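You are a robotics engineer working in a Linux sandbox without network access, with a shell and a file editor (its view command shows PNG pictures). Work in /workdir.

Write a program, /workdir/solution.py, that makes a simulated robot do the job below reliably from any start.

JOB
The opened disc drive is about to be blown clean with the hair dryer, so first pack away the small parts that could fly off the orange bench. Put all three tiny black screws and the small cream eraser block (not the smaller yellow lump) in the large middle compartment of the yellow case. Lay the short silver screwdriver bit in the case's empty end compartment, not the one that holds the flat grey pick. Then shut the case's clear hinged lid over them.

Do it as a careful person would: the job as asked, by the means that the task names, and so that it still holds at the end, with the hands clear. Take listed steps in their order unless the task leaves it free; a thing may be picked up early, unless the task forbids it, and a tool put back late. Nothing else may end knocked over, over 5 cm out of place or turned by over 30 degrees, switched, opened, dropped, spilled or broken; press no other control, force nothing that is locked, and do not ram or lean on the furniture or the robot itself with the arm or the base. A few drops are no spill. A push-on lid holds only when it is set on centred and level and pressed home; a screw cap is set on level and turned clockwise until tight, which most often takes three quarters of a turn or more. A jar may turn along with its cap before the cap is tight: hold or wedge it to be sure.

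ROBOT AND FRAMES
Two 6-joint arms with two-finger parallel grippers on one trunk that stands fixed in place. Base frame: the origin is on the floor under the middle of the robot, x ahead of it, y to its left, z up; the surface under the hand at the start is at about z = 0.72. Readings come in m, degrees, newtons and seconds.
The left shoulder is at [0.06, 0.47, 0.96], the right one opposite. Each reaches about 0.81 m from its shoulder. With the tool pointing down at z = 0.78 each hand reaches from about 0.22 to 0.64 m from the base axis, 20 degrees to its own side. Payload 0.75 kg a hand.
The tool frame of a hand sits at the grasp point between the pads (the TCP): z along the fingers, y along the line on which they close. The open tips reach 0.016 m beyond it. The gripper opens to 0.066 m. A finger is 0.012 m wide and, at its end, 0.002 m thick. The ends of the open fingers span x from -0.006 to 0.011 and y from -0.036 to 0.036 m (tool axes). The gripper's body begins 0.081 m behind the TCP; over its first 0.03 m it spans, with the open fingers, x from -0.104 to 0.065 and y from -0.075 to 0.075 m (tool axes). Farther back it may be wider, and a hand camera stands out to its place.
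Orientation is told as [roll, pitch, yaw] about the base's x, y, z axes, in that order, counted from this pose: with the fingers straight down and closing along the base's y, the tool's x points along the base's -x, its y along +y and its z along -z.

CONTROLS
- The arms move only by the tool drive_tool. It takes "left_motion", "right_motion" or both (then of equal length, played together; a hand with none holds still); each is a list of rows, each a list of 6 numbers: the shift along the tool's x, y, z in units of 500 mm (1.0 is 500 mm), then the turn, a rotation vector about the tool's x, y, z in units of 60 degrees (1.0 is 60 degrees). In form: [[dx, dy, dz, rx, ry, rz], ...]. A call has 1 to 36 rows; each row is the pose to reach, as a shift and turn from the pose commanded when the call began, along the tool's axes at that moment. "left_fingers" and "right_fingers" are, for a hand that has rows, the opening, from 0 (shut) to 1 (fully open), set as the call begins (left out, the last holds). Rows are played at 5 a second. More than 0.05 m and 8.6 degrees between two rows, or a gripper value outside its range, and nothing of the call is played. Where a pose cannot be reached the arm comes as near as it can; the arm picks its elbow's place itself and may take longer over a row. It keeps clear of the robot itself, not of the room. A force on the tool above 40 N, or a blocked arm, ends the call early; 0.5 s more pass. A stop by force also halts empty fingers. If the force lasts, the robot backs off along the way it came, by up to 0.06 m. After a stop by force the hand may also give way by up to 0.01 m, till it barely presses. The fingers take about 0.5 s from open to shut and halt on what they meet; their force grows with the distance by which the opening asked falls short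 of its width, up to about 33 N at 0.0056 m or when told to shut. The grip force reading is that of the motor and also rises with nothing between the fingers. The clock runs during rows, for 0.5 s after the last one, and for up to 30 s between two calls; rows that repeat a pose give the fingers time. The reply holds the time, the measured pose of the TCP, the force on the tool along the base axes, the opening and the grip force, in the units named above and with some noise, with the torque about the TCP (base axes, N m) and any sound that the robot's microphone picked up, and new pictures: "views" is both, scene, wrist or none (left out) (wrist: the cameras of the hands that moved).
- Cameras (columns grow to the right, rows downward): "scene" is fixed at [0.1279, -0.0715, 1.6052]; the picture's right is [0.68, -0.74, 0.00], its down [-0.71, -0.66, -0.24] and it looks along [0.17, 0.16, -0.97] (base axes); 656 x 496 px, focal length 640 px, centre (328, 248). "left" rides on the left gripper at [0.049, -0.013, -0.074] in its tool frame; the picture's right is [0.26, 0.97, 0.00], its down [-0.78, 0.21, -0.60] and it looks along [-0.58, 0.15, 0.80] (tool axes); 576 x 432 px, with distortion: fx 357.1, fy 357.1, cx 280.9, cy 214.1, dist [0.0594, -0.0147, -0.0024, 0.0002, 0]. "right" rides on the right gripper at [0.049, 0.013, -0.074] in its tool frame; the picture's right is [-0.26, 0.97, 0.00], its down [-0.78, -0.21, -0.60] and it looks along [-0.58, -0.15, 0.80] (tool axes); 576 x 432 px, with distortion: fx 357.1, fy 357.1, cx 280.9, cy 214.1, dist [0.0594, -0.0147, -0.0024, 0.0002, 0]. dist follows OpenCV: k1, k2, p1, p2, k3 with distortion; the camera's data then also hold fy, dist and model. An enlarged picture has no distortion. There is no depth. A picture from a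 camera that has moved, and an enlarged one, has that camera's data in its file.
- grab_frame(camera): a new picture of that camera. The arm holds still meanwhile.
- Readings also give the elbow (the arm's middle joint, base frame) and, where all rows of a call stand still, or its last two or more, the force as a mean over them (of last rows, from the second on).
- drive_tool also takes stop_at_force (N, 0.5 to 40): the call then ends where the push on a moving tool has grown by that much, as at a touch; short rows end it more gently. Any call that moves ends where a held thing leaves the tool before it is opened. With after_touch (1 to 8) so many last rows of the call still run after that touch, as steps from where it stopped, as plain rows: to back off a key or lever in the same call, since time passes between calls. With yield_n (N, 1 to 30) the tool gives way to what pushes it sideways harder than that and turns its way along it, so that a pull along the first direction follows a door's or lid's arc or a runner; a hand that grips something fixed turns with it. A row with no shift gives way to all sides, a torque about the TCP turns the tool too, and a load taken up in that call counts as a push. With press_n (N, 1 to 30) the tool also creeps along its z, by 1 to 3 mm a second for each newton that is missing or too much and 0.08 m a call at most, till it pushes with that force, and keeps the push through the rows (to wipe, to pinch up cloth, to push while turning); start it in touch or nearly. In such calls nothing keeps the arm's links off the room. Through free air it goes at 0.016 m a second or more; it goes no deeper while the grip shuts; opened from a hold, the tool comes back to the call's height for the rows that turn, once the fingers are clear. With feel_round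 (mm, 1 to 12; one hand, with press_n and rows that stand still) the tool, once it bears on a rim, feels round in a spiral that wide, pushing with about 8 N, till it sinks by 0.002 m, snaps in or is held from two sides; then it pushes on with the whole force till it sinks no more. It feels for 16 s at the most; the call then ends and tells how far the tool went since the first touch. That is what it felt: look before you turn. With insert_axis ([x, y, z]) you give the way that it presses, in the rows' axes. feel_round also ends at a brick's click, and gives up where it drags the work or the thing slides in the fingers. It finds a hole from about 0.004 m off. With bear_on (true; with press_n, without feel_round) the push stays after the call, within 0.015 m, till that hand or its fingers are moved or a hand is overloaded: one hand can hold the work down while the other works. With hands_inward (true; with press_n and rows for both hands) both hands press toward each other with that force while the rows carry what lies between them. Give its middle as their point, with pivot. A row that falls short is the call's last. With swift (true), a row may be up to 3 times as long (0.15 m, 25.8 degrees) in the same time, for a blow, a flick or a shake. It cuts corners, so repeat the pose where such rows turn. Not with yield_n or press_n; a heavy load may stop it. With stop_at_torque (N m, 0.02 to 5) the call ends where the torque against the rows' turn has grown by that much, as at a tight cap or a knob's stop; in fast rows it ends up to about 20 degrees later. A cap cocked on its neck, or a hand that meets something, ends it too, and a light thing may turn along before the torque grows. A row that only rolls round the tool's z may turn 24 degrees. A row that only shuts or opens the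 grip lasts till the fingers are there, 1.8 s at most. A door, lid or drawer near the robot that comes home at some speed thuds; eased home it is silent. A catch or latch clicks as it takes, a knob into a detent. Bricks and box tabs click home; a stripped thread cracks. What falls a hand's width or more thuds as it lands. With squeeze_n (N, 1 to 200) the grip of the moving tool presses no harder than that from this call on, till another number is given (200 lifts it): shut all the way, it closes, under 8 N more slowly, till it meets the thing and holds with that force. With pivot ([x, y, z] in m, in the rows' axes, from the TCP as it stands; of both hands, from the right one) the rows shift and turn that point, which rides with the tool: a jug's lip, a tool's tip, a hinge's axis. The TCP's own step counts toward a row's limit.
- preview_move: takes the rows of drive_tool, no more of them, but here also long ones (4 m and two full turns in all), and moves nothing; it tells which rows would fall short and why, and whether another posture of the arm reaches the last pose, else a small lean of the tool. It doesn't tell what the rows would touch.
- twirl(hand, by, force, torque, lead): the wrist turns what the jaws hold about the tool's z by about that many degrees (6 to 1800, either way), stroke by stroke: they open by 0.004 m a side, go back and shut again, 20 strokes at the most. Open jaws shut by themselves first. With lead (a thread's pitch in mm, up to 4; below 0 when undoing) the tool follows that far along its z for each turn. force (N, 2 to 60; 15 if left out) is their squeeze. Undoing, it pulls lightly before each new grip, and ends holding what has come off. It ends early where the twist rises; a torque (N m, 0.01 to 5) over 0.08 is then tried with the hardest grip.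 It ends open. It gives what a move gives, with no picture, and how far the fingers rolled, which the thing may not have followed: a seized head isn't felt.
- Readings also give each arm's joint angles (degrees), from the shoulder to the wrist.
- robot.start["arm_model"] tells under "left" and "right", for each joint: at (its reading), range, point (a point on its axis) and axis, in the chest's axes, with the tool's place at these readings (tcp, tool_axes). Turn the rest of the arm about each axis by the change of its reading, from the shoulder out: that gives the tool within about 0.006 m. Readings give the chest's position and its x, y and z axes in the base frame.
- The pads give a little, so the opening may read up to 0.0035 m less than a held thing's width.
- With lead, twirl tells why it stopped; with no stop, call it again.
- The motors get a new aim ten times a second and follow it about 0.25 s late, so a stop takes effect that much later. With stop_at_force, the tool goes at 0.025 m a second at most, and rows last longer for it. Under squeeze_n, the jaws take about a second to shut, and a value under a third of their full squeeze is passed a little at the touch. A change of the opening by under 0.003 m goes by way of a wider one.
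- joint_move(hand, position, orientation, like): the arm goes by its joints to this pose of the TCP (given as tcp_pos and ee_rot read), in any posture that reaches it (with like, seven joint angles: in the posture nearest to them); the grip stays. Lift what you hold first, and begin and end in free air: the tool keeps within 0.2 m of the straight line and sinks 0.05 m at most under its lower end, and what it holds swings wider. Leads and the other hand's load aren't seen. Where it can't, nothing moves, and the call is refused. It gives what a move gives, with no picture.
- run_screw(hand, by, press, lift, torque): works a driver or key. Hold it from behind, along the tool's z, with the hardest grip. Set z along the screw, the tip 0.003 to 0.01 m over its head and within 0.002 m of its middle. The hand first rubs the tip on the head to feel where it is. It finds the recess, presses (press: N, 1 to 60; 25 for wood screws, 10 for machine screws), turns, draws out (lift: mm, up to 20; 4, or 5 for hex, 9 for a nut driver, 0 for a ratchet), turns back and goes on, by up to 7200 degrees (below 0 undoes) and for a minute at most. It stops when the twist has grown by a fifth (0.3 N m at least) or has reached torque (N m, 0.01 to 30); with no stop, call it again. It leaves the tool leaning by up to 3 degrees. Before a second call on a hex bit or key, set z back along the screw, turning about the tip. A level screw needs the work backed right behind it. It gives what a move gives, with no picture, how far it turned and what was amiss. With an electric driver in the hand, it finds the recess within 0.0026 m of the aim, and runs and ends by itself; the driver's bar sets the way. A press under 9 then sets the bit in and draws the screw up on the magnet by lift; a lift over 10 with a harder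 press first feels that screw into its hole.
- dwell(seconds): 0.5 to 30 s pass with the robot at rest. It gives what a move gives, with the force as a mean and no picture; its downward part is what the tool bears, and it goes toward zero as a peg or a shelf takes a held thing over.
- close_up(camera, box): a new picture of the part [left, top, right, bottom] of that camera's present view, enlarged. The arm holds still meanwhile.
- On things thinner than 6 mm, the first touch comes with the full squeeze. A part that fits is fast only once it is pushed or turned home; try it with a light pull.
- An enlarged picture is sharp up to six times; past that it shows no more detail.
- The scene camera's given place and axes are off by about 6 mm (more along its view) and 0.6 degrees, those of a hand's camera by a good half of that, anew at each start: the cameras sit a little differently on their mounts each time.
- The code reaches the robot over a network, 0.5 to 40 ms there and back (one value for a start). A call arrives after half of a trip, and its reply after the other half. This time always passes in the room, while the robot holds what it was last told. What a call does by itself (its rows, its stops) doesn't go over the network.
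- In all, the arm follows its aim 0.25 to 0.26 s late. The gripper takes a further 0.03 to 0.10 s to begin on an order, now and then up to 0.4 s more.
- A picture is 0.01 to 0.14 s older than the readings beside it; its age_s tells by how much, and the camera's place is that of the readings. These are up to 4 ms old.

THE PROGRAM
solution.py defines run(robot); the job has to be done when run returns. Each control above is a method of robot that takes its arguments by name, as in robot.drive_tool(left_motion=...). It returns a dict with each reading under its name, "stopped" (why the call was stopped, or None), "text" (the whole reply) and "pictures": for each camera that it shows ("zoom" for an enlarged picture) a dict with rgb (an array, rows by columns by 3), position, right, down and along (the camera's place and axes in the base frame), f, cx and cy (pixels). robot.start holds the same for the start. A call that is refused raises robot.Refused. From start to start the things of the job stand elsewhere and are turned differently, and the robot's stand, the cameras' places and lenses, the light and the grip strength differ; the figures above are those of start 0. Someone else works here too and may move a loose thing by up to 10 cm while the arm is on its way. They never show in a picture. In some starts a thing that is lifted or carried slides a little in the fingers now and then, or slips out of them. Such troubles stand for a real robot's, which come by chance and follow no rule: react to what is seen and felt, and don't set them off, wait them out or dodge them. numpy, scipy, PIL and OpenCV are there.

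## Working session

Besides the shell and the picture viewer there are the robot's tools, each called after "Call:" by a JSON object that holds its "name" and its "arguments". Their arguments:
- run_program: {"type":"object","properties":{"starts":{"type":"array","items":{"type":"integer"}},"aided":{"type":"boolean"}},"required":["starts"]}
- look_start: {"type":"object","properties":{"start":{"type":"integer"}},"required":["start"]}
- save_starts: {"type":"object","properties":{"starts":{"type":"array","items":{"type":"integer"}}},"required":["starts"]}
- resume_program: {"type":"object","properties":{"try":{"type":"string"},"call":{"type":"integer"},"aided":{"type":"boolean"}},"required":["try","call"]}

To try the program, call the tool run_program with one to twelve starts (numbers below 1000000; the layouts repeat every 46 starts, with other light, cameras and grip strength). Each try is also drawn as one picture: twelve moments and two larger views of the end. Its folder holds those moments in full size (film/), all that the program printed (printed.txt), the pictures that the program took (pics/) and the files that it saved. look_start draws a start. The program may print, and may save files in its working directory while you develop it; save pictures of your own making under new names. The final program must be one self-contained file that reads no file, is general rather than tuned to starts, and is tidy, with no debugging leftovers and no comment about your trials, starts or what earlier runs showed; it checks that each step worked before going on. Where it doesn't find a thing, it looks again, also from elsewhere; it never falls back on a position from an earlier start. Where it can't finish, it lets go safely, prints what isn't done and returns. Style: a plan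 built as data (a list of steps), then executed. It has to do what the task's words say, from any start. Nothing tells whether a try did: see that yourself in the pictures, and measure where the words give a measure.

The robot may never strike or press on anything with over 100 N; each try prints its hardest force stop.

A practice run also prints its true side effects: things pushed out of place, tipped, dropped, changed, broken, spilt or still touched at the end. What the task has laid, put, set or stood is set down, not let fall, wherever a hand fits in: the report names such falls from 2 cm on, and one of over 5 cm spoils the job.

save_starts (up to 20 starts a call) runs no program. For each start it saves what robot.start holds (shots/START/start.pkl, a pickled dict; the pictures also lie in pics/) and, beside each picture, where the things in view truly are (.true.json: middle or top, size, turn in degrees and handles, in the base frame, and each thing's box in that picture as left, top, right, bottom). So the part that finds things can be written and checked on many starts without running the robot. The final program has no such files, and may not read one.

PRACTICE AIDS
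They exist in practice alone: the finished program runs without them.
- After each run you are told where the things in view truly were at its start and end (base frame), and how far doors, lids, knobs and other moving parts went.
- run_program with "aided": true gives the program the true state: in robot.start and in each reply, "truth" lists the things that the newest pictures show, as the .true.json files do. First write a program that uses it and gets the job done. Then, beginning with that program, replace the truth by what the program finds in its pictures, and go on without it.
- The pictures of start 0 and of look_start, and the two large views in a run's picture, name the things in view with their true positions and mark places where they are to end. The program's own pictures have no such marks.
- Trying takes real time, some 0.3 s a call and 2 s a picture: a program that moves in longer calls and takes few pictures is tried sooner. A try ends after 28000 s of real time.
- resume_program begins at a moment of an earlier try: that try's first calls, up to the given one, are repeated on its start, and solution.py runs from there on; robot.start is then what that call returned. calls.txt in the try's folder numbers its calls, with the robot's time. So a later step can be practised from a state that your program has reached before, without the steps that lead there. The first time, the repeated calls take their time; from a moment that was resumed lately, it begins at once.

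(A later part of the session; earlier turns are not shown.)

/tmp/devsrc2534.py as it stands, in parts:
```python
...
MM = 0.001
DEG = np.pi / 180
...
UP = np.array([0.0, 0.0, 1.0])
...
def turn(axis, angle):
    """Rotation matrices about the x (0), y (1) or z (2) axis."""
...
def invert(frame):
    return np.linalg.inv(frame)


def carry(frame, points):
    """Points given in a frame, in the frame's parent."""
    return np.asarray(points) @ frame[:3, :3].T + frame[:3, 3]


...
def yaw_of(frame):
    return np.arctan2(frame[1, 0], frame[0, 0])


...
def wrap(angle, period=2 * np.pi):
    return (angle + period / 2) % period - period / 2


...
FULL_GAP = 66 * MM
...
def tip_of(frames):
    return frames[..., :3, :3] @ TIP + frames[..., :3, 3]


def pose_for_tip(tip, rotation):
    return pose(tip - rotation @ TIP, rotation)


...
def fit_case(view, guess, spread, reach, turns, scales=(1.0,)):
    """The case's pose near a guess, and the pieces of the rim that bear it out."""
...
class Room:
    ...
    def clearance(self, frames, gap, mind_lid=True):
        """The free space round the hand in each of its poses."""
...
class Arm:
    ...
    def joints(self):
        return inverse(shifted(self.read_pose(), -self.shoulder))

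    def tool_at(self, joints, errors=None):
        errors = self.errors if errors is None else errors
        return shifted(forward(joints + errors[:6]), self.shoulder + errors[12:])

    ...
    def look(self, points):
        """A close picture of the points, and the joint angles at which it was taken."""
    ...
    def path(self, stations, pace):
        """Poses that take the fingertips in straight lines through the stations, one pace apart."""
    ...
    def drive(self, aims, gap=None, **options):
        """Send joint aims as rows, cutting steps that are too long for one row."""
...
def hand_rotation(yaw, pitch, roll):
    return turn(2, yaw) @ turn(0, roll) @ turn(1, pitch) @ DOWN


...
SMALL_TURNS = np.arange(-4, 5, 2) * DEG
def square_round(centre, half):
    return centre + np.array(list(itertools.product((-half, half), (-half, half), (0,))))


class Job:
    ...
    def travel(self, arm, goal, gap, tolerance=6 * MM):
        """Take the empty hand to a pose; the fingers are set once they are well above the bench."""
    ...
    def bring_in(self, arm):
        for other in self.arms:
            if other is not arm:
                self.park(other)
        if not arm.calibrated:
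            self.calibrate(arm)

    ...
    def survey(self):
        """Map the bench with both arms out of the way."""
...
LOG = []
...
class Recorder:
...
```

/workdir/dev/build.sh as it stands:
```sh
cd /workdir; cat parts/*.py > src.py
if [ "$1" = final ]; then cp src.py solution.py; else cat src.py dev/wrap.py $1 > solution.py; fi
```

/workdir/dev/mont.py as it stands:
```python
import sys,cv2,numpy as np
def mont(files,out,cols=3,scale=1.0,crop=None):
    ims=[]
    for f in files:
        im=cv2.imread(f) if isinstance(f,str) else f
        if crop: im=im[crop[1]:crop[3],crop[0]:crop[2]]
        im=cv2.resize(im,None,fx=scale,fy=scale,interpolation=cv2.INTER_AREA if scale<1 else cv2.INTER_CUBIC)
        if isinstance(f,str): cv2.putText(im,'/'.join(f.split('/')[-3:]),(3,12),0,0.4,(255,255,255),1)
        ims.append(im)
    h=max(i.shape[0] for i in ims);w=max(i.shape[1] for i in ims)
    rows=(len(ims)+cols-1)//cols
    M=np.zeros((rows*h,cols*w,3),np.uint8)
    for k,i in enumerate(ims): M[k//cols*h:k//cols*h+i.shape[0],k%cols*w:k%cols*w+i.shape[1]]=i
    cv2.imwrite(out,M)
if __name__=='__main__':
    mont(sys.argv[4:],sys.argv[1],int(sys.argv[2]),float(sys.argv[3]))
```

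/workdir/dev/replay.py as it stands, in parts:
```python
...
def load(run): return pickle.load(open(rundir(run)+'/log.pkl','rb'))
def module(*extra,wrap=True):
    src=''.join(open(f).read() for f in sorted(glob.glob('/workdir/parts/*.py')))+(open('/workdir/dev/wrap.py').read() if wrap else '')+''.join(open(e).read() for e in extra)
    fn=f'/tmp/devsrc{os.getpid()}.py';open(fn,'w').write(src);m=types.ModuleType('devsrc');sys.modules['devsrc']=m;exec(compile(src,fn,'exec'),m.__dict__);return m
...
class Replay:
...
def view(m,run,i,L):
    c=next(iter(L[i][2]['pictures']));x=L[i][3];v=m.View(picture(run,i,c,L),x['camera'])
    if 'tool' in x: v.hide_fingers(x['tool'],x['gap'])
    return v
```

View /workdir/view/a.png

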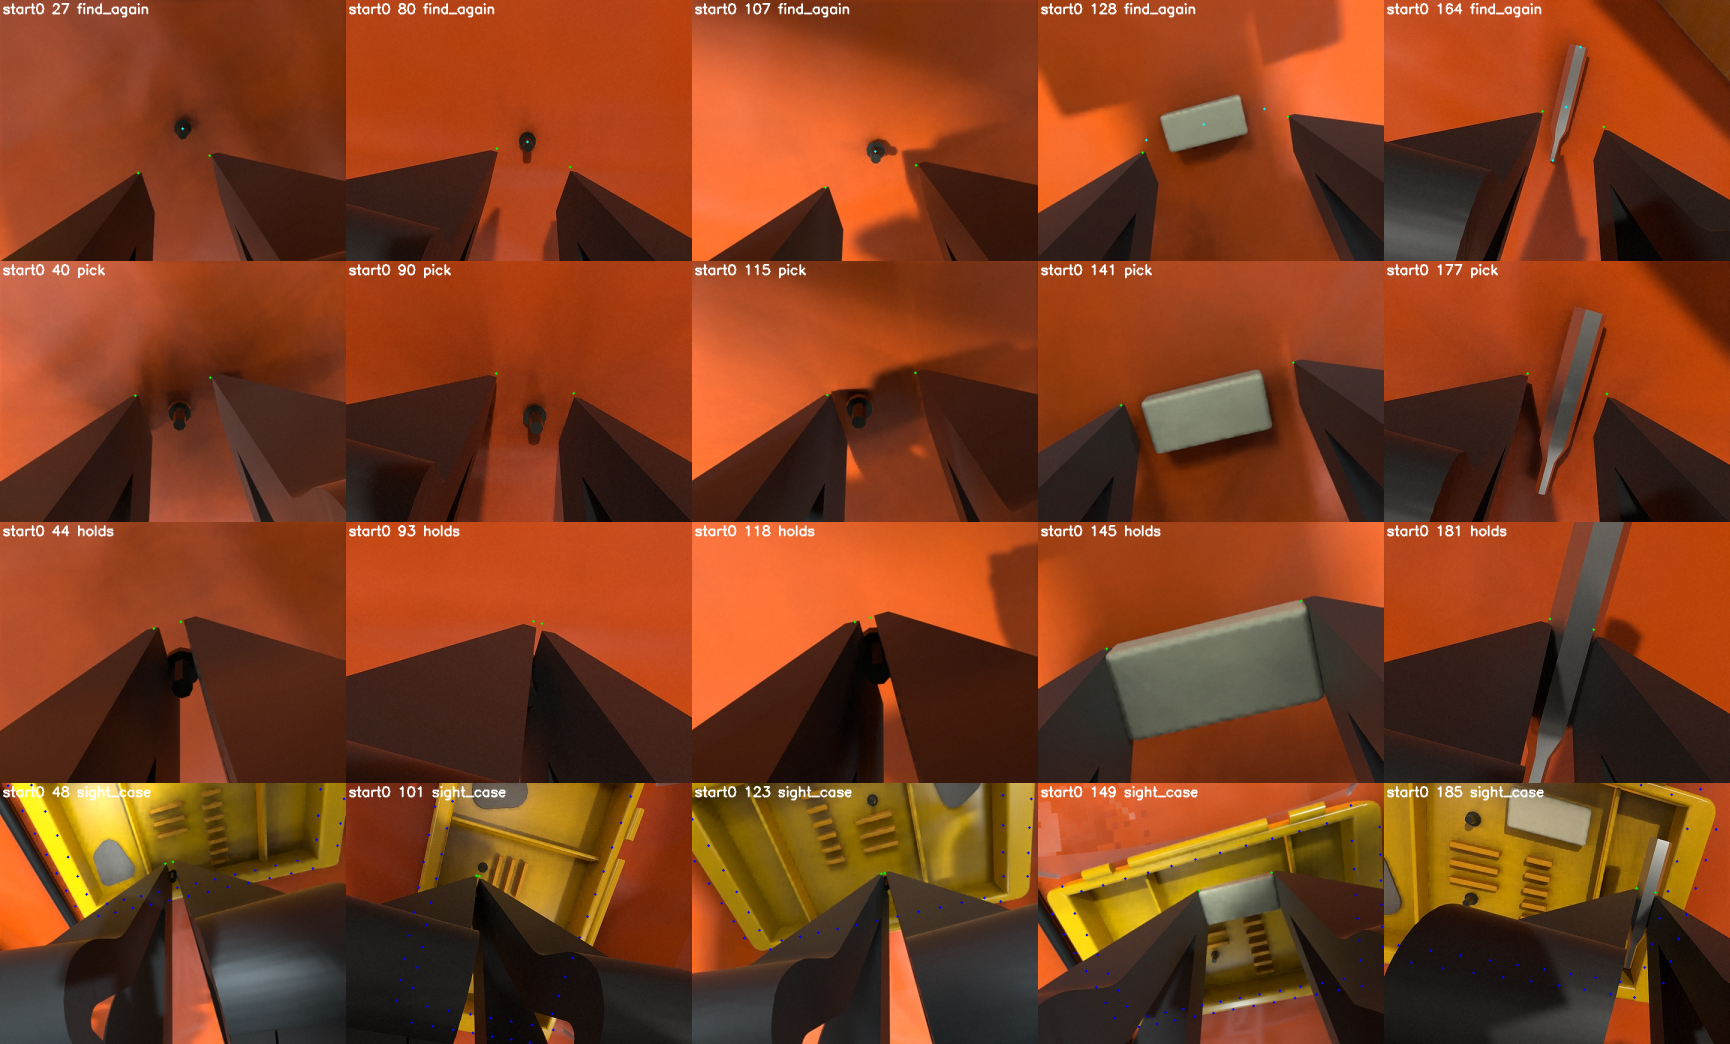

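```bash
cd /workdir && sed -n 1,12p dev/fit2.py | cut -c1-260; python3 dev/show.py 010* 4 0.8 14 16 18 20 22 24 48 123 149 101 185 59; python3 - <<'E'
import sys;sys.path.insert(0,'dev')
from replay import *
np.set_printoptions(precision=1,suppress=True,linewidth=200)
L=load('010*')
for i,e in enumerate(L):
    if e[3].get('by') in('calibrate','sight_case','find_again') and 'joints' in e[3]: print(i,e[3]['side'],e[3]['by'],np.degrees(e[3]['joints']))
E
```

```text
from fit1 import *
D=pickle.load(open('/tmp/D.pkl','rb'))
parts=shape(S0)
def grav(k,q):
    T,J,P,A=k.fk(q,True)
    ms=[(1,0.8,(P[1]+P[2])/2+0.25*(P[2]-P[1])),(2,0.8,P[2]+0.35*(P[4]-P[2])),(3,0.4,P[2]+0.85*(P[4]-P[2])),(4,0.4,P[4]+0.25*(T[:3,3]-P[4])),(5,0.7,apply(T,[-0.025,0,-0.1]))]
    return np.array([sum(np.cross(c-P[j],[0,0,-9.81*m])@A[j] for i,m,c in ms if i>=j) for j in range(6)])
for run in ('006_start0','006_start2'):
  for h in ('left','right'):
    ds=[d for d in D if d['run']==run and d['h']==h]
    k=Kin(ds[0]['start'],h)
    for d in ds:
12
14 right calibrate [ 63.1  52.8  43.5 -14.4  77.8 155.3]
16 right calibrate [ 38.7  29.2  92.3  32.1  39.2 147.3]
18 right calibrate [41.  26.7 92.9 24.3 70.4  6.9]
20 right calibrate [ 64.3  22.  104.4 -36.9  61.5 -21.7]
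22 right calibrate [ 53.4  52.8  45.4 -20.3  96.9 -90.9]
24 right calibrate [  55.4   26.    97.   -27.5   33.8 -143. ]
27 right find_again [65.  53.9 60.5  0.1 73.  -1.6]
48 right sight_case [ 52.   54.8  58.3  -2.1  73.9 -29.1]
66 left calibrate [-46.9  46.   59.1  -9.9  51.9 150.1]
68 left calibrate [-58.8  33.6  86.3  28.6  39.3  78.6]
70 left calibrate [-39.   50.3  48.1 -20.6  91.   64.3]
72 left calibrate [-52.4  22.1 100.2 -29.6  46.8   4.6]
74 left calibrate [-68.1  38.4  70.2  11.   75.7  -0.7]
76 left calibrate [ -49.9   51.8   49.3  -23.9   54.9 -149.8]
80 left find_again [-38.4  22.9 122.  -14.   34.5 -86.7]
101 left sight_case [-63.3  60.1  49.6  16.3  63.1 106.5]
107 right find_again [ 54.3  30.4 108.    0.1  44.3  62.3]
123 right sight_case [ 46.6  43.4  81.7   5.6  53.9 141.4]
128 right find_again [  65.6   55.2   59.1   -1.1   53.7 -167.6]
149 right sight_case [ 52.6  48.6  71.5  -5.2  70.9 -26.3]
164 left find_again [-57.   39.6  89.9 -21.3  58.4 -74.7]
185 left sight_case [ -57.9   61.3   45.3  -14.7   67.8 -146.9]
```

View /workdir/view/a.png

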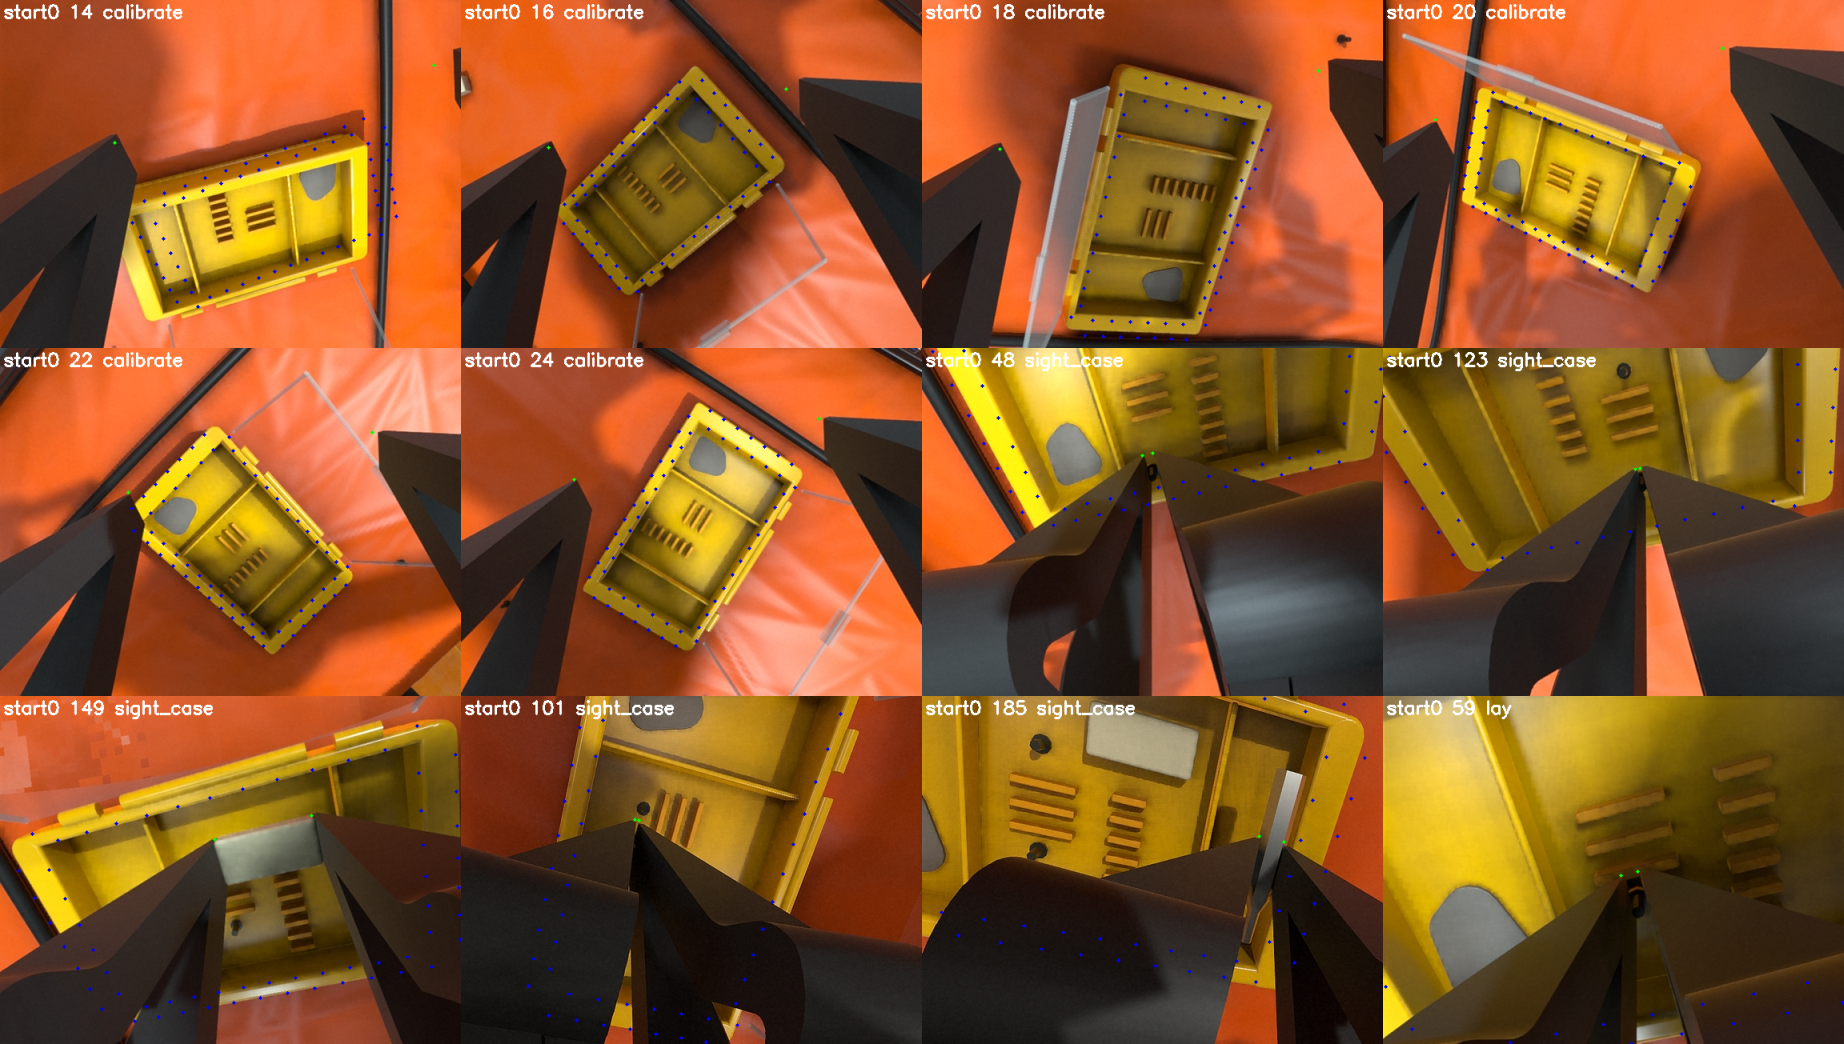

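```bash
cd /workdir && cat > dev/x3.py <<'E'
def trial(robot):
    job = Job(robot); job.survey()
    arm = job.arms[1]; job.bring_in(arm); case = job.room.case
    for pitch, back in ((0, 0.075), (-20, 0.14)):
        az = np.arctan2(*(case[:3, 3] - arm.shoulder)[1::-1])
        f = pose_for_tip(case[:3, 3] + UP * 0.125 - back * np.array([np.cos(az), np.sin(az), 0]), hand_rotation(az, pitch * DEG, 0))
        job.travel(arm, f, FULL_GAP)
        base = arm.joints(); base[1] -= 0.7 * DEG
        for k in [*range(0, 7), *range(7, -7, -1), *range(-7, 8)] if pitch == 0 else [7, 3, 0, -3, -7, -3, 0, 3, 7]:
            arm.drive([base + k * np.array([0.12, 0.35, 0.2, 0.25, 0.2, 0.2]) * DEG] * 2)
            LOG[-1][3].update(stair=k, aim=arm.aim, q=arm.joints())
            arm.look(square_round(case[:3, 3], 80 * MM))
        for k in range(3):
            arm.drive([arm.aim] * 5); LOG[-1][3].update(stair=99, aim=arm.aim, q=arm.joints()); arm.look(square_round(case[:3, 3], 80 * MM))
E
bash dev/build.sh dev/x3.py
```

```text
(no output)
```

Call:
{"name": "run_program", "arguments": {"starts": [0], "aided": true}}

```text
start 0: the program ran to its end; ended at 97 s after 132 calls; force stops 0; side effects: none; picture: runs/011_start0/film.png
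truly, at the start (base frame, m): screw case middle well top [0.375, -0.072, 0.723], turned -90.0 degrees; eraser middle [0.305, 0.094, 0.723], turned 152.0 degrees; driver bit middle [0.236, 0.058, 0.723], turned 25.0 degrees; screw case near well top [0.333, -0.072, 0.723], turned -90.0 degrees; clear case lid middle [0.38, -0.126, 0.774], turned to 110.0 degrees (shut 0.0, open 180.0); red meter plug middle [0.551, 0.316, 0.758], turned -102.0 degrees; test lead middle [0.507, 0.325, 0.73]; prying pick middle [0.424, -0.055, 0.724], turned -90.0 degrees; screw case middle [0.38, -0.07, 0.729], turned -90.0 degrees; zero knob middle [0.604, 0.308, 0.755], turned to -0.0 degrees (shut -90.0, open 90.0); hair dryer cord middle [0.493, -0.253, 0.726]; range dial middle [0.587, 0.352, 0.756], turned to -0.0 degrees (shut 0.0, open 330.0); test lead middle [0.607, 0.364, 0.748]; multimeter middle [0.623, 0.343, 0.737], turned -102.0 degrees; laser sled middle [0.685, 0.085, 0.76], slid to 0.0 (shut 0.0, open 0.016); near memory clip middle [0.617, -0.038, 0.748], turned to 0.0 degrees (shut 0.0, open 4.0)
truly, at the end (base frame, m): screw case middle well top [0.375, -0.072, 0.723], turned -90.0 degrees; laptop screw middle [0.284, -0.143, 0.723], turned -134.0 degrees; eraser middle [0.305, 0.094, 0.723], turned 152.0 degrees; driver bit middle [0.236, 0.058, 0.723], turned 25.0 degrees; screw case near well top [0.333, -0.072, 0.723], turned -90.0 degrees; clear case lid middle [0.38, -0.126, 0.774], turned to 110.0 degrees (shut 0.0, open 180.0); screw case middle [0.38, -0.07, 0.729], turned -90.0 degrees; prying pick middle [0.424, -0.055, 0.724], turned -90.0 degrees; hair dryer cord middle [0.493, -0.253, 0.726]; mains tester middle [0.622, -0.211, 0.727],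 turned 5.0 degrees; network plug middle [0.503, 0.356, 0.724], turned -137.0 degrees; flat screwdriver middle [0.665, -0.221, 0.729], turned 11.0 degrees; test lead middle [0.507, 0.325, 0.73]; red meter plug middle [0.551, 0.316, 0.758], turned -102.0 degrees; black meter plug middle [0.568, 0.396, 0.758], turned -102.0 degrees; phone plug middle [0.52, 0.517, 0.726], turned 98.0 degrees
truly, parts that move: clear case lid turns from 0 (shut) to 180 (open) degrees: 110 at the start, 110 to 110 on the way, 110 at the end; zero knob turns from -90 (shut) to 90 (open) degrees: -0 at the start, -0 to -0 on the way, -0 at the end; range dial turns from 0 (shut) to 330 (open) degrees: -0 at the start, -0 to -0 on the way, -0 at the end; laser sled slides from 0 (shut) to 16 (open) mm: 0 at the start, 0 to 0 on the way, 0 at the end; near memory clip turns from 0 (shut) to 4 (open) degrees: 0 at the start, 0 to 0 on the way, 0 at the end; black laptop lid turns from 0 (shut) to 125 (open) degrees: -0 at the start, -0 to -0 on the way, -0 at the end; far memory clip turns from 0 (shut) to 4 (open) degrees: 0 at the start, 0 to 0 on the way, 0 at the end
```

```bash
cd /workdir && cat runs/011_*/dev.txt; python3 - <<'E'
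import sys;sys.path.insert(0,'dev')
from replay import *
m=module();globals().update({k:v for k,v in m.__dict__.items() if k[0]!='_'})
L=load('011*');f=lambda v,n=1:' '.join(f'{x:{n+3}.{n}f}' for x in v)
for i,e in enumerate(L):
    if 'stair' in e[3]:
        x=L[i+1][3];v=view(m,'011*',i+1,L);c,n=fit_case(v,x['case'],np.r_[[10*MM]*3,.3*DEG,.3*DEG,3*DEG],10*MM,SMALL_TURNS)
        az=x['joints'][0];d=turn(2,-az)@(c[:3,3]-x['case'][:3,3])
        print(f"{e[3]['stair']:3d}",'lag',f((e[3]['aim']-x['joints'])/DEG,2),'| off',f(d/MM),f([wrap(yaw_of(c)-yaw_of(x['case']))/DEG],2),len(n))
E
```

```text
12 survey case [379.85 -71.  ] -0.1 lid 110 [('bit', 237, 58, 0.0), ('eraser', 306, 94, 0.01), ('screw', 274, 7, 0.17), ('screw', 312, 223, 0.19), ('screw', 283, -143, 0.2), ('screw', 560, -223, 0.46)]
24 cal right [ 1.05 -0.09  0.11 -0.93 -2.62 -6.89] [-1.93  0.89  5.6 ] [-0.04  0.17  0.07] [-3.19 -3.69  1.42]
24     [(56, 0.25), (60, 0.63), (62, 0.34), (62, 0.33), (57, 0.26), (62, 0.16)]
  0 lag -0.05 -0.58 -0.17  0.15  0.09 -0.00 | off  0.8  0.5 -0.1  0.03 51
  1 lag  0.07 -0.21  0.05  0.21 -0.09  0.00 | off  0.9  0.2 -0.2 -0.02 52
  2 lag  0.01  0.17 -0.00  0.37  0.14 -0.13 | off  0.7  0.1 -0.6  0.07 48
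  3 lag  0.04  0.49  0.25  0.22  0.00 -0.07 | off  0.8  0.1 -0.6 -0.00 49
  4 lag  0.00  0.87 -0.13  0.45  0.27 -0.03 | off  0.4 -0.2  0.1 -0.10 52
  5 lag  0.08  0.78  0.11  0.17  0.32  0.12 | off  0.5 -0.1 -0.1 -0.07 52
  6 lag  0.10  0.74  0.12  0.45  0.22 -0.21 | off  0.3 -0.3  0.2 -0.06 51
  7 lag  0.21  0.85  0.21  0.20  0.32  0.09 | off  0.2 -0.2  0.3 -0.08 53
  6 lag  0.08  0.49 -0.01 -0.04  0.03 -0.10 | off  0.3 -0.2  0.2 -0.08 54
  5 lag -0.03  0.15 -0.20 -0.00 -0.13  0.01 | off  0.2 -0.0  0.5 -0.07 53
  4 lag -0.15 -0.22 -0.32  0.11 -0.22 -0.22 | off  0.4 -0.2  0.1 -0.10 53
  3 lag -0.27 -0.58 -0.08  0.13 -0.21 -0.39 | off  0.5 -0.0 -0.3 -0.05 51
  2 lag -0.20 -0.90 -0.15  0.15 -0.32 -0.40 | off  0.4  0.2 -0.3 -0.08 51
  1 lag -0.26 -1.19 -0.32  0.37  0.04 -0.40 | off  0.5 -0.0  0.1 -0.10 50
  0 lag -0.19 -1.38 -0.32  0.10 -0.07 -0.46 | off  0.7  0.5 -0.8  0.05 50
 -1 lag -0.20 -1.64 -0.10  0.26 -0.29 -0.38 | off  0.7  0.2 -0.2  0.02 53
 -2 lag -0.12 -1.45 -0.28 -0.01 -0.27  0.09 | off  0.7  0.4 -0.3  0.01 47
 -3 lag -0.17 -1.44 -0.28  0.16 -0.33 -0.08 | off  0.8  0.4 -0.6  0.03 46
 -4 lag -0.19 -1.58 -0.19  0.36 -0.28 -0.20 | off -0.1  0.9  0.5 -0.12 46
 -5 lag -0.21 -1.46 -0.33  0.14 -0.22 -0.31 | off  0.9  0.6 -0.4 -0.01 42
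 -6 lag -0.25 -1.23 -0.47  0.29 -0.17 -0.35 | off  0.9  0.5 -0.2 -0.01 43
 -7 lag -0.14 -1.44 -0.27  0.34 -0.34 -0.30 | off  1.0  0.7 -0.1 -0.06 47
 -6 lag -0.02 -0.98 -0.09  0.51 -0.08 -0.12 | off  0.8  0.7 -0.0 -0.08 48
 -5 lag  0.03 -0.65  0.15  0.43 -0.03 -0.30 | off  0.9  0.5 -0.2 -0.06 47
 -4 lag  0.09 -0.24  0.29  0.38  0.12 -0.14 | off  0.7  0.5 -0.1 -0.02 45
 -3 lag  0.10  0.10  0.31  0.25  0.14  0.01 | off  0.8  0.7 -0.4  0.06 44
 -2 lag  0.03  0.45  0.34  0.51  0.03  0.04 | off  1.0  0.5 -0.3  0.01 45
 -1 lag  0.08  0.75  0.34  0.23 -0.10 -0.03 | off  0.7  0.7 -0.3 -0.04 50
  0 lag  0.04  0.76  0.43  0.48 -0.07  0.06 | off  0.7  0.2 -0.5 -0.01 48
  1 lag  0.17  0.87  0.22  0.24  0.08  0.24 | off  0.9  0.0 -0.6  0.02 48
  2 lag  0.19  0.81  0.13  0.52  0.27 -0.16 | off  0.9 -0.0 -0.5  0.07 48
  3 lag  0.27  0.84  0.24  0.27  0.16 -0.03 | off  0.8  0.1 -0.7  0.02 47
  4 lag  0.11  0.95  0.15  0.53  0.26 -0.08 | off  0.4  0.1  0.2 -0.05 56
  5 lag  0.14  0.90  0.11  0.24  0.27  0.06 | off  0.6 -0.0 -0.5  0.04 53
  6 lag  0.13  0.95  0.03  0.48  0.21  0.01 | off  0.4 -0.1  0.5 -0.15 51
  7 lag  0.22  0.89  0.14  0.28  0.32 -0.03 | off  0.2 -0.4  0.1 -0.10 53
 99 lag  0.20  0.87  0.09  0.27  0.30 -0.04 | off  0.2 -0.3  0.2 -0.11 52
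 99 lag  0.20  0.81  0.09  0.25  0.19 -0.01 | off  0.3 -0.2  0.3 -0.04 53
 99 lag  0.19  0.79  0.07  0.25  0.17 -0.01 | off  0.4 -0.1 -0.1  0.05 50
  7 lag -0.05  0.90  0.08  0.38  0.37 -0.18 | off  0.3 -0.6  0.5 -0.12 47
  3 lag -0.32 -0.51 -0.74  0.19  0.09 -0.38 | off  0.4 -0.1  0.5 -0.16 49
  0 lag -0.04 -0.83 -0.69  0.04 -0.09 -0.08 | off  0.9 -0.1  0.5 -0.08 49
 -3 lag  0.03 -0.60 -0.77  0.18 -0.09 -0.05 | off  0.7  0.1  0.6 -0.17 46
 -7 lag -0.23 -0.72 -0.51  0.22 -0.50 -0.26 | off  0.5  1.0  0.4 -0.25 48
 -3 lag  0.25  0.72  0.01  0.37  0.28  0.13 | off  0.5  0.4  0.7 -0.12 48
  0 lag  0.37  1.00  0.15  0.49  0.12  0.39 | off  0.5 -0.1  0.7 -0.18 48
  3 lag  0.23  1.12  0.07  0.40  0.35 -0.23 | off  0.7 -0.3  0.6 -0.13 48
  7 lag  0.24  0.93  0.21  0.38  0.18  0.28 | off  0.4 -0.5  0.3 -0.19 49
 99 lag  0.24  0.91  0.15  0.35  0.16  0.31 | off  0.4 -0.6  0.4 -0.13 50
 99 lag  0.25  0.94  0.06  0.27  0.12  0.38 | off  0.2 -0.6  0.5 -0.16 51
 99 lag  0.23  0.92  0.01  0.25  0.12  0.39 | off  0.4 -0.5  0.3 -0.21 50
```

```bash
cd /workdir && python3 dev/show.py 010* 3 1.1 48 62 101 123 185 159;python3 - <<'E'
import sys;sys.path.insert(0,'dev')
from replay import *
L=load('010*')
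for i in (47,48,62,101,123,149,185): print(i,L[i][1],{k:v for k,v in L[i][2]['pictures']['zoom'].items() if k in('f','cx','cy','age_s','position','dist')},L[i][2]['text'])
E
```

```text
6
47 {'camera': 'right', 'box': [213, 94, 353, 199]} {'position': array([ 0.3769, -0.0925,  0.8466]), 'f': 1473.0, 'cx': 279.5, 'cy': 493.9, 'age_s': 0.034} 4.12 times; it has an f, cx and cy of its own
48 {'camera': 'right', 'box': [0, 0, 576, 432]} {'position': array([ 0.3769, -0.0925,  0.8466]), 'f': 366.6, 'cx': 281.3, 'cy': 214.8, 'age_s': 0.031} 1.03 times; it has an f, cx and cy of its own
62 {'camera': 'right', 'box': [96, 0, 443, 259]} {'position': array([ 0.3741, -0.0979,  0.8466]), 'f': 600.7, 'cx': 306.5, 'cy': 355.7, 'age_s': 0.05} 1.68 times; it has an f, cx and cy of its own
101 {'camera': 'left', 'box': [127, 0, 576, 336]} {'position': array([ 0.3993, -0.0267,  0.8489]), 'f': 470.1, 'cx': 200.1, 'cy': 275.3, 'age_s': 0.043} 1.32 times; it has an f, cx and cy of its own
123 {'camera': 'right', 'box': [0, 0, 507, 380]} {'position': array([ 0.4138, -0.0551,  0.8403]), 'f': 415.9, 'cx': 317.9, 'cy': 243.7, 'age_s': 0.033} 1.16 times; it has an f, cx and cy of its own
149 {'camera': 'right', 'box': [15, 0, 481, 349]} {'position': array([ 0.353 , -0.1242,  0.8489]), 'f': 451.8, 'cx': 327.3, 'cy': 265.0, 'age_s': 0.052} 1.27 times; it has an f, cx and cy of its own
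185 {'camera': 'left', 'box': [0, 0, 388, 291]} {'position': array([ 0.3663, -0.0948,  0.8515]), 'f': 542.6, 'cx': 414.2, 'cy': 317.9, 'age_s': 0.045} 1.52 times; it has an f, cx and cy of its own
```

View /workdir/view/a.png

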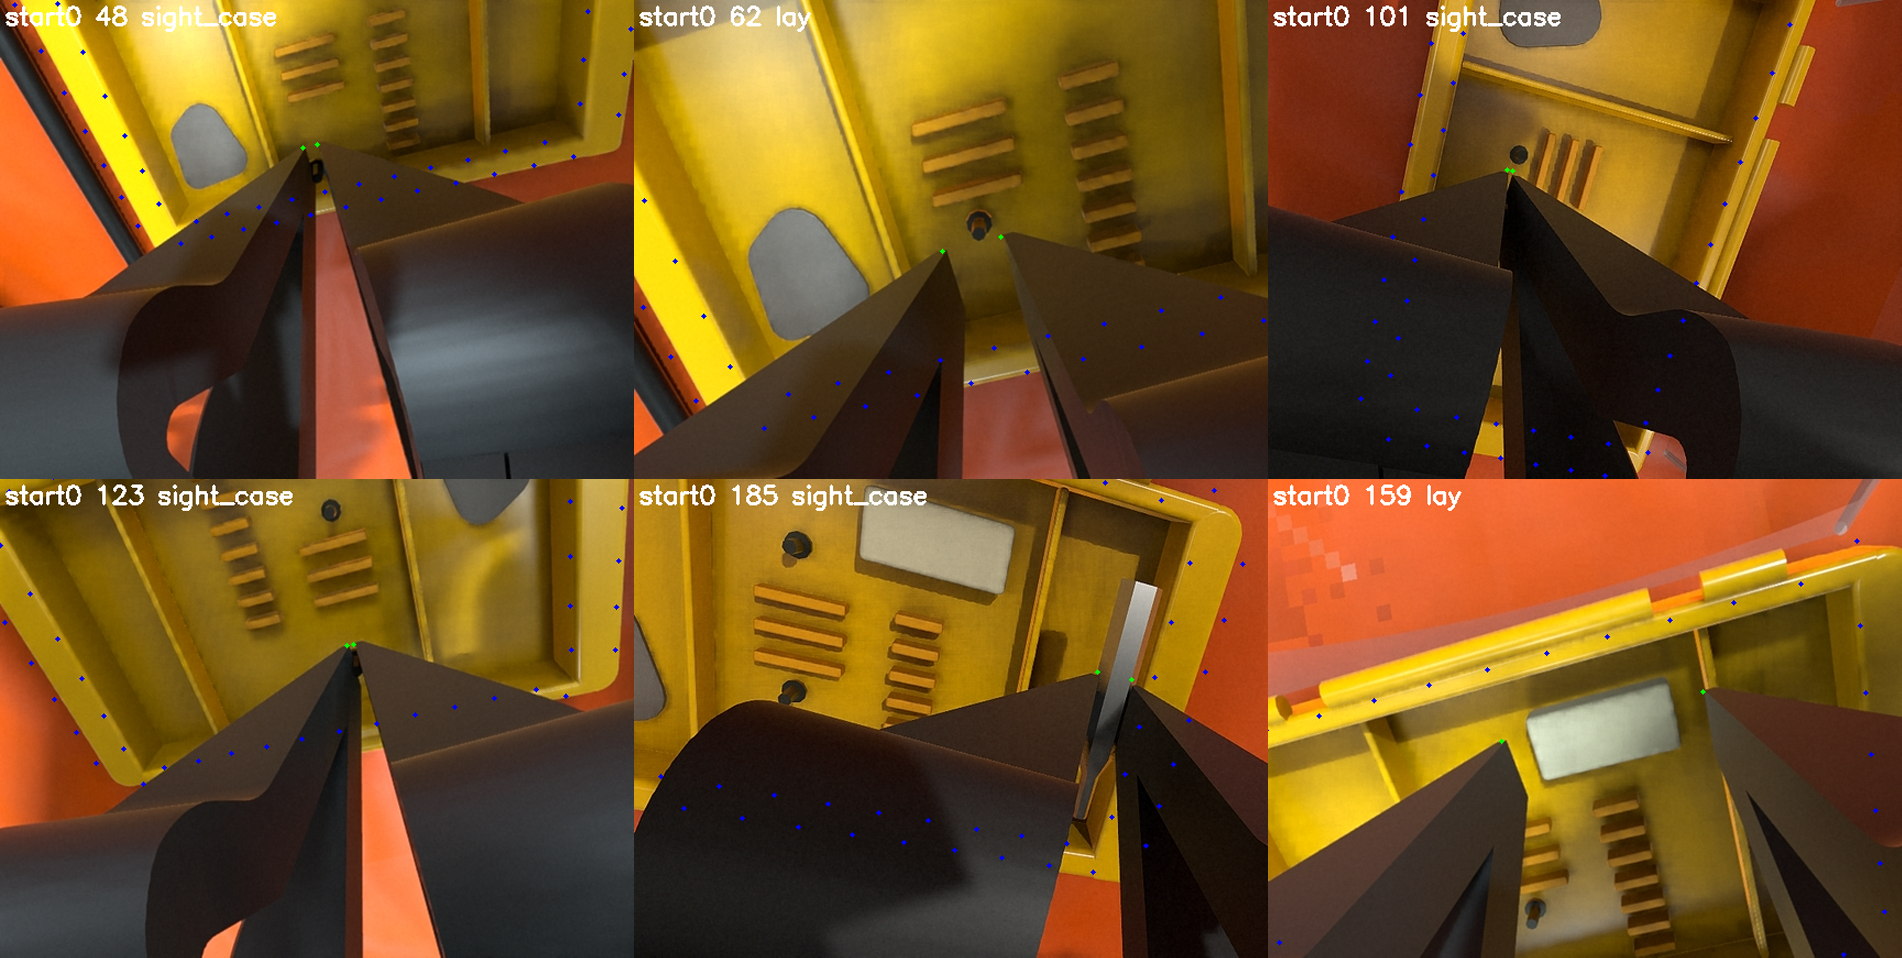

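```bash
cd /workdir && python3 - <<'E'
import sys;sys.path.insert(0,'dev')
from replay import *
from mont import mont
m=module();globals().update({k:v for k,v in m.__dict__.items() if k[0]!='_'})
L=load('010*')
job=Job(Recorder(Replay('010*')));job.survey();arm=job.arms[1];arm.errors=L[24][3]['errors']
for i in range(116,127):
    x=L[i][3]
    if 'path' in x and x['side']=='right':
        P=np.vstack([np.linspace(a,b,4)[1:] for a,b in zip(x['path'],x['path'][1:])]+[x['path'][-1:]]);F=arm.tool_at(P);print(i,carry(invert(job.room.case),tip_of(F[-1]))/MM,(job.room.clearance(F,0.003)/MM).round(0))
ims=[]
for i in (101,185,149):
    v=view(m,'010*',i,L);im=v.rgb[...,::-1].copy();im[v.clear==0]+=[60,0,0];ims.append(np.clip(im,0,255).astype(np.uint8))
fs=sorted(glob.glob('runs/007_start2/pics/*zoom.png'))[-5:]
mont(ims+[fs[0],fs[1],fs[2]],'view/a.png',3,0.9)
E
```

```text
12 survey case [379.87 -71.  ] -0.1 lid 110 [('bit', 237, 58, 0.0), ('eraser', 306, 94, 0.01), ('screw', 274, 7, 0.17), ('screw', 312, 223, 0.19), ('screw', 283, -143, 0.19), ('screw', 560, -223, 0.47)]
117 [-94.69 -73.43  32.  ] [4. 5. 5. 5. 5. 5. 5. 6. 6. 6.]
119 [-120.   20.   32.] [12. 14. 15. 17. 18. 17. 16. 14. 13. 12. 11. 10. 10.  9.  8.  7.  7.  6.  5.  5.  5.  5.]
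120 [ 0. 90. 32.] [21. 25. 22. 18. 15. 14. 14. 15. 16. 18. 21. 23. 25. 28. 31. 33. 36. 39. 42. 44. 47. 47.]
121 [ 10.   -15.74  32.  ] [25. 20. 16. 13. 13. 13. 14. 14. 16. 20. 20. 20. 20. 18. 12. 12.]
124 [  9.27 -13.82 135.  ] [23. 26. 28. 31. 34. 36. 39. 41. 44. 46. 49. 51. 54. 57. 61. 61.]
126 [-77.59 158.31 135.  ] [ 64.  65.  66.  67.  67.  68.  69.  70.  71.  72.  73.  73.  74.  75.  76.  77.  78.  79.  80.  81.  82.  83.  84.  85.  86.  87.  88.  89.  90.  91.  92.  93.  94.  96.  97.  98.  99. 101. 102.
 102. 103. 104. 104. 105. 106. 106. 107. 108. 109. 109. 110. 111. 112. 113. 114. 115. 115. 116. 116. 116. 116. 117. 117. 117. 117. 117. 117. 118. 118. 118. 118. 118. 119. 119. 119. 120. 120. 120.
 120. 121. 121. 121. 121. 122. 122. 122. 123. 123. 123. 124. 124. 125. 125. 125. 126. 126. 126. 126. 126. 126. 126. 126. 126. 126. 126. 126. 126. 126. 124. 124. 123. 123. 122. 122. 121. 121. 121.
 120. 120. 120. 120. 119. 119. 119. 119. 118. 118. 117. 116. 115. 115. 114. 113. 112. 112. 111. 110. 110. 109. 109. 108. 107. 107. 105. 104. 104. 103. 103. 102. 102. 101. 101. 101. 101.]
```

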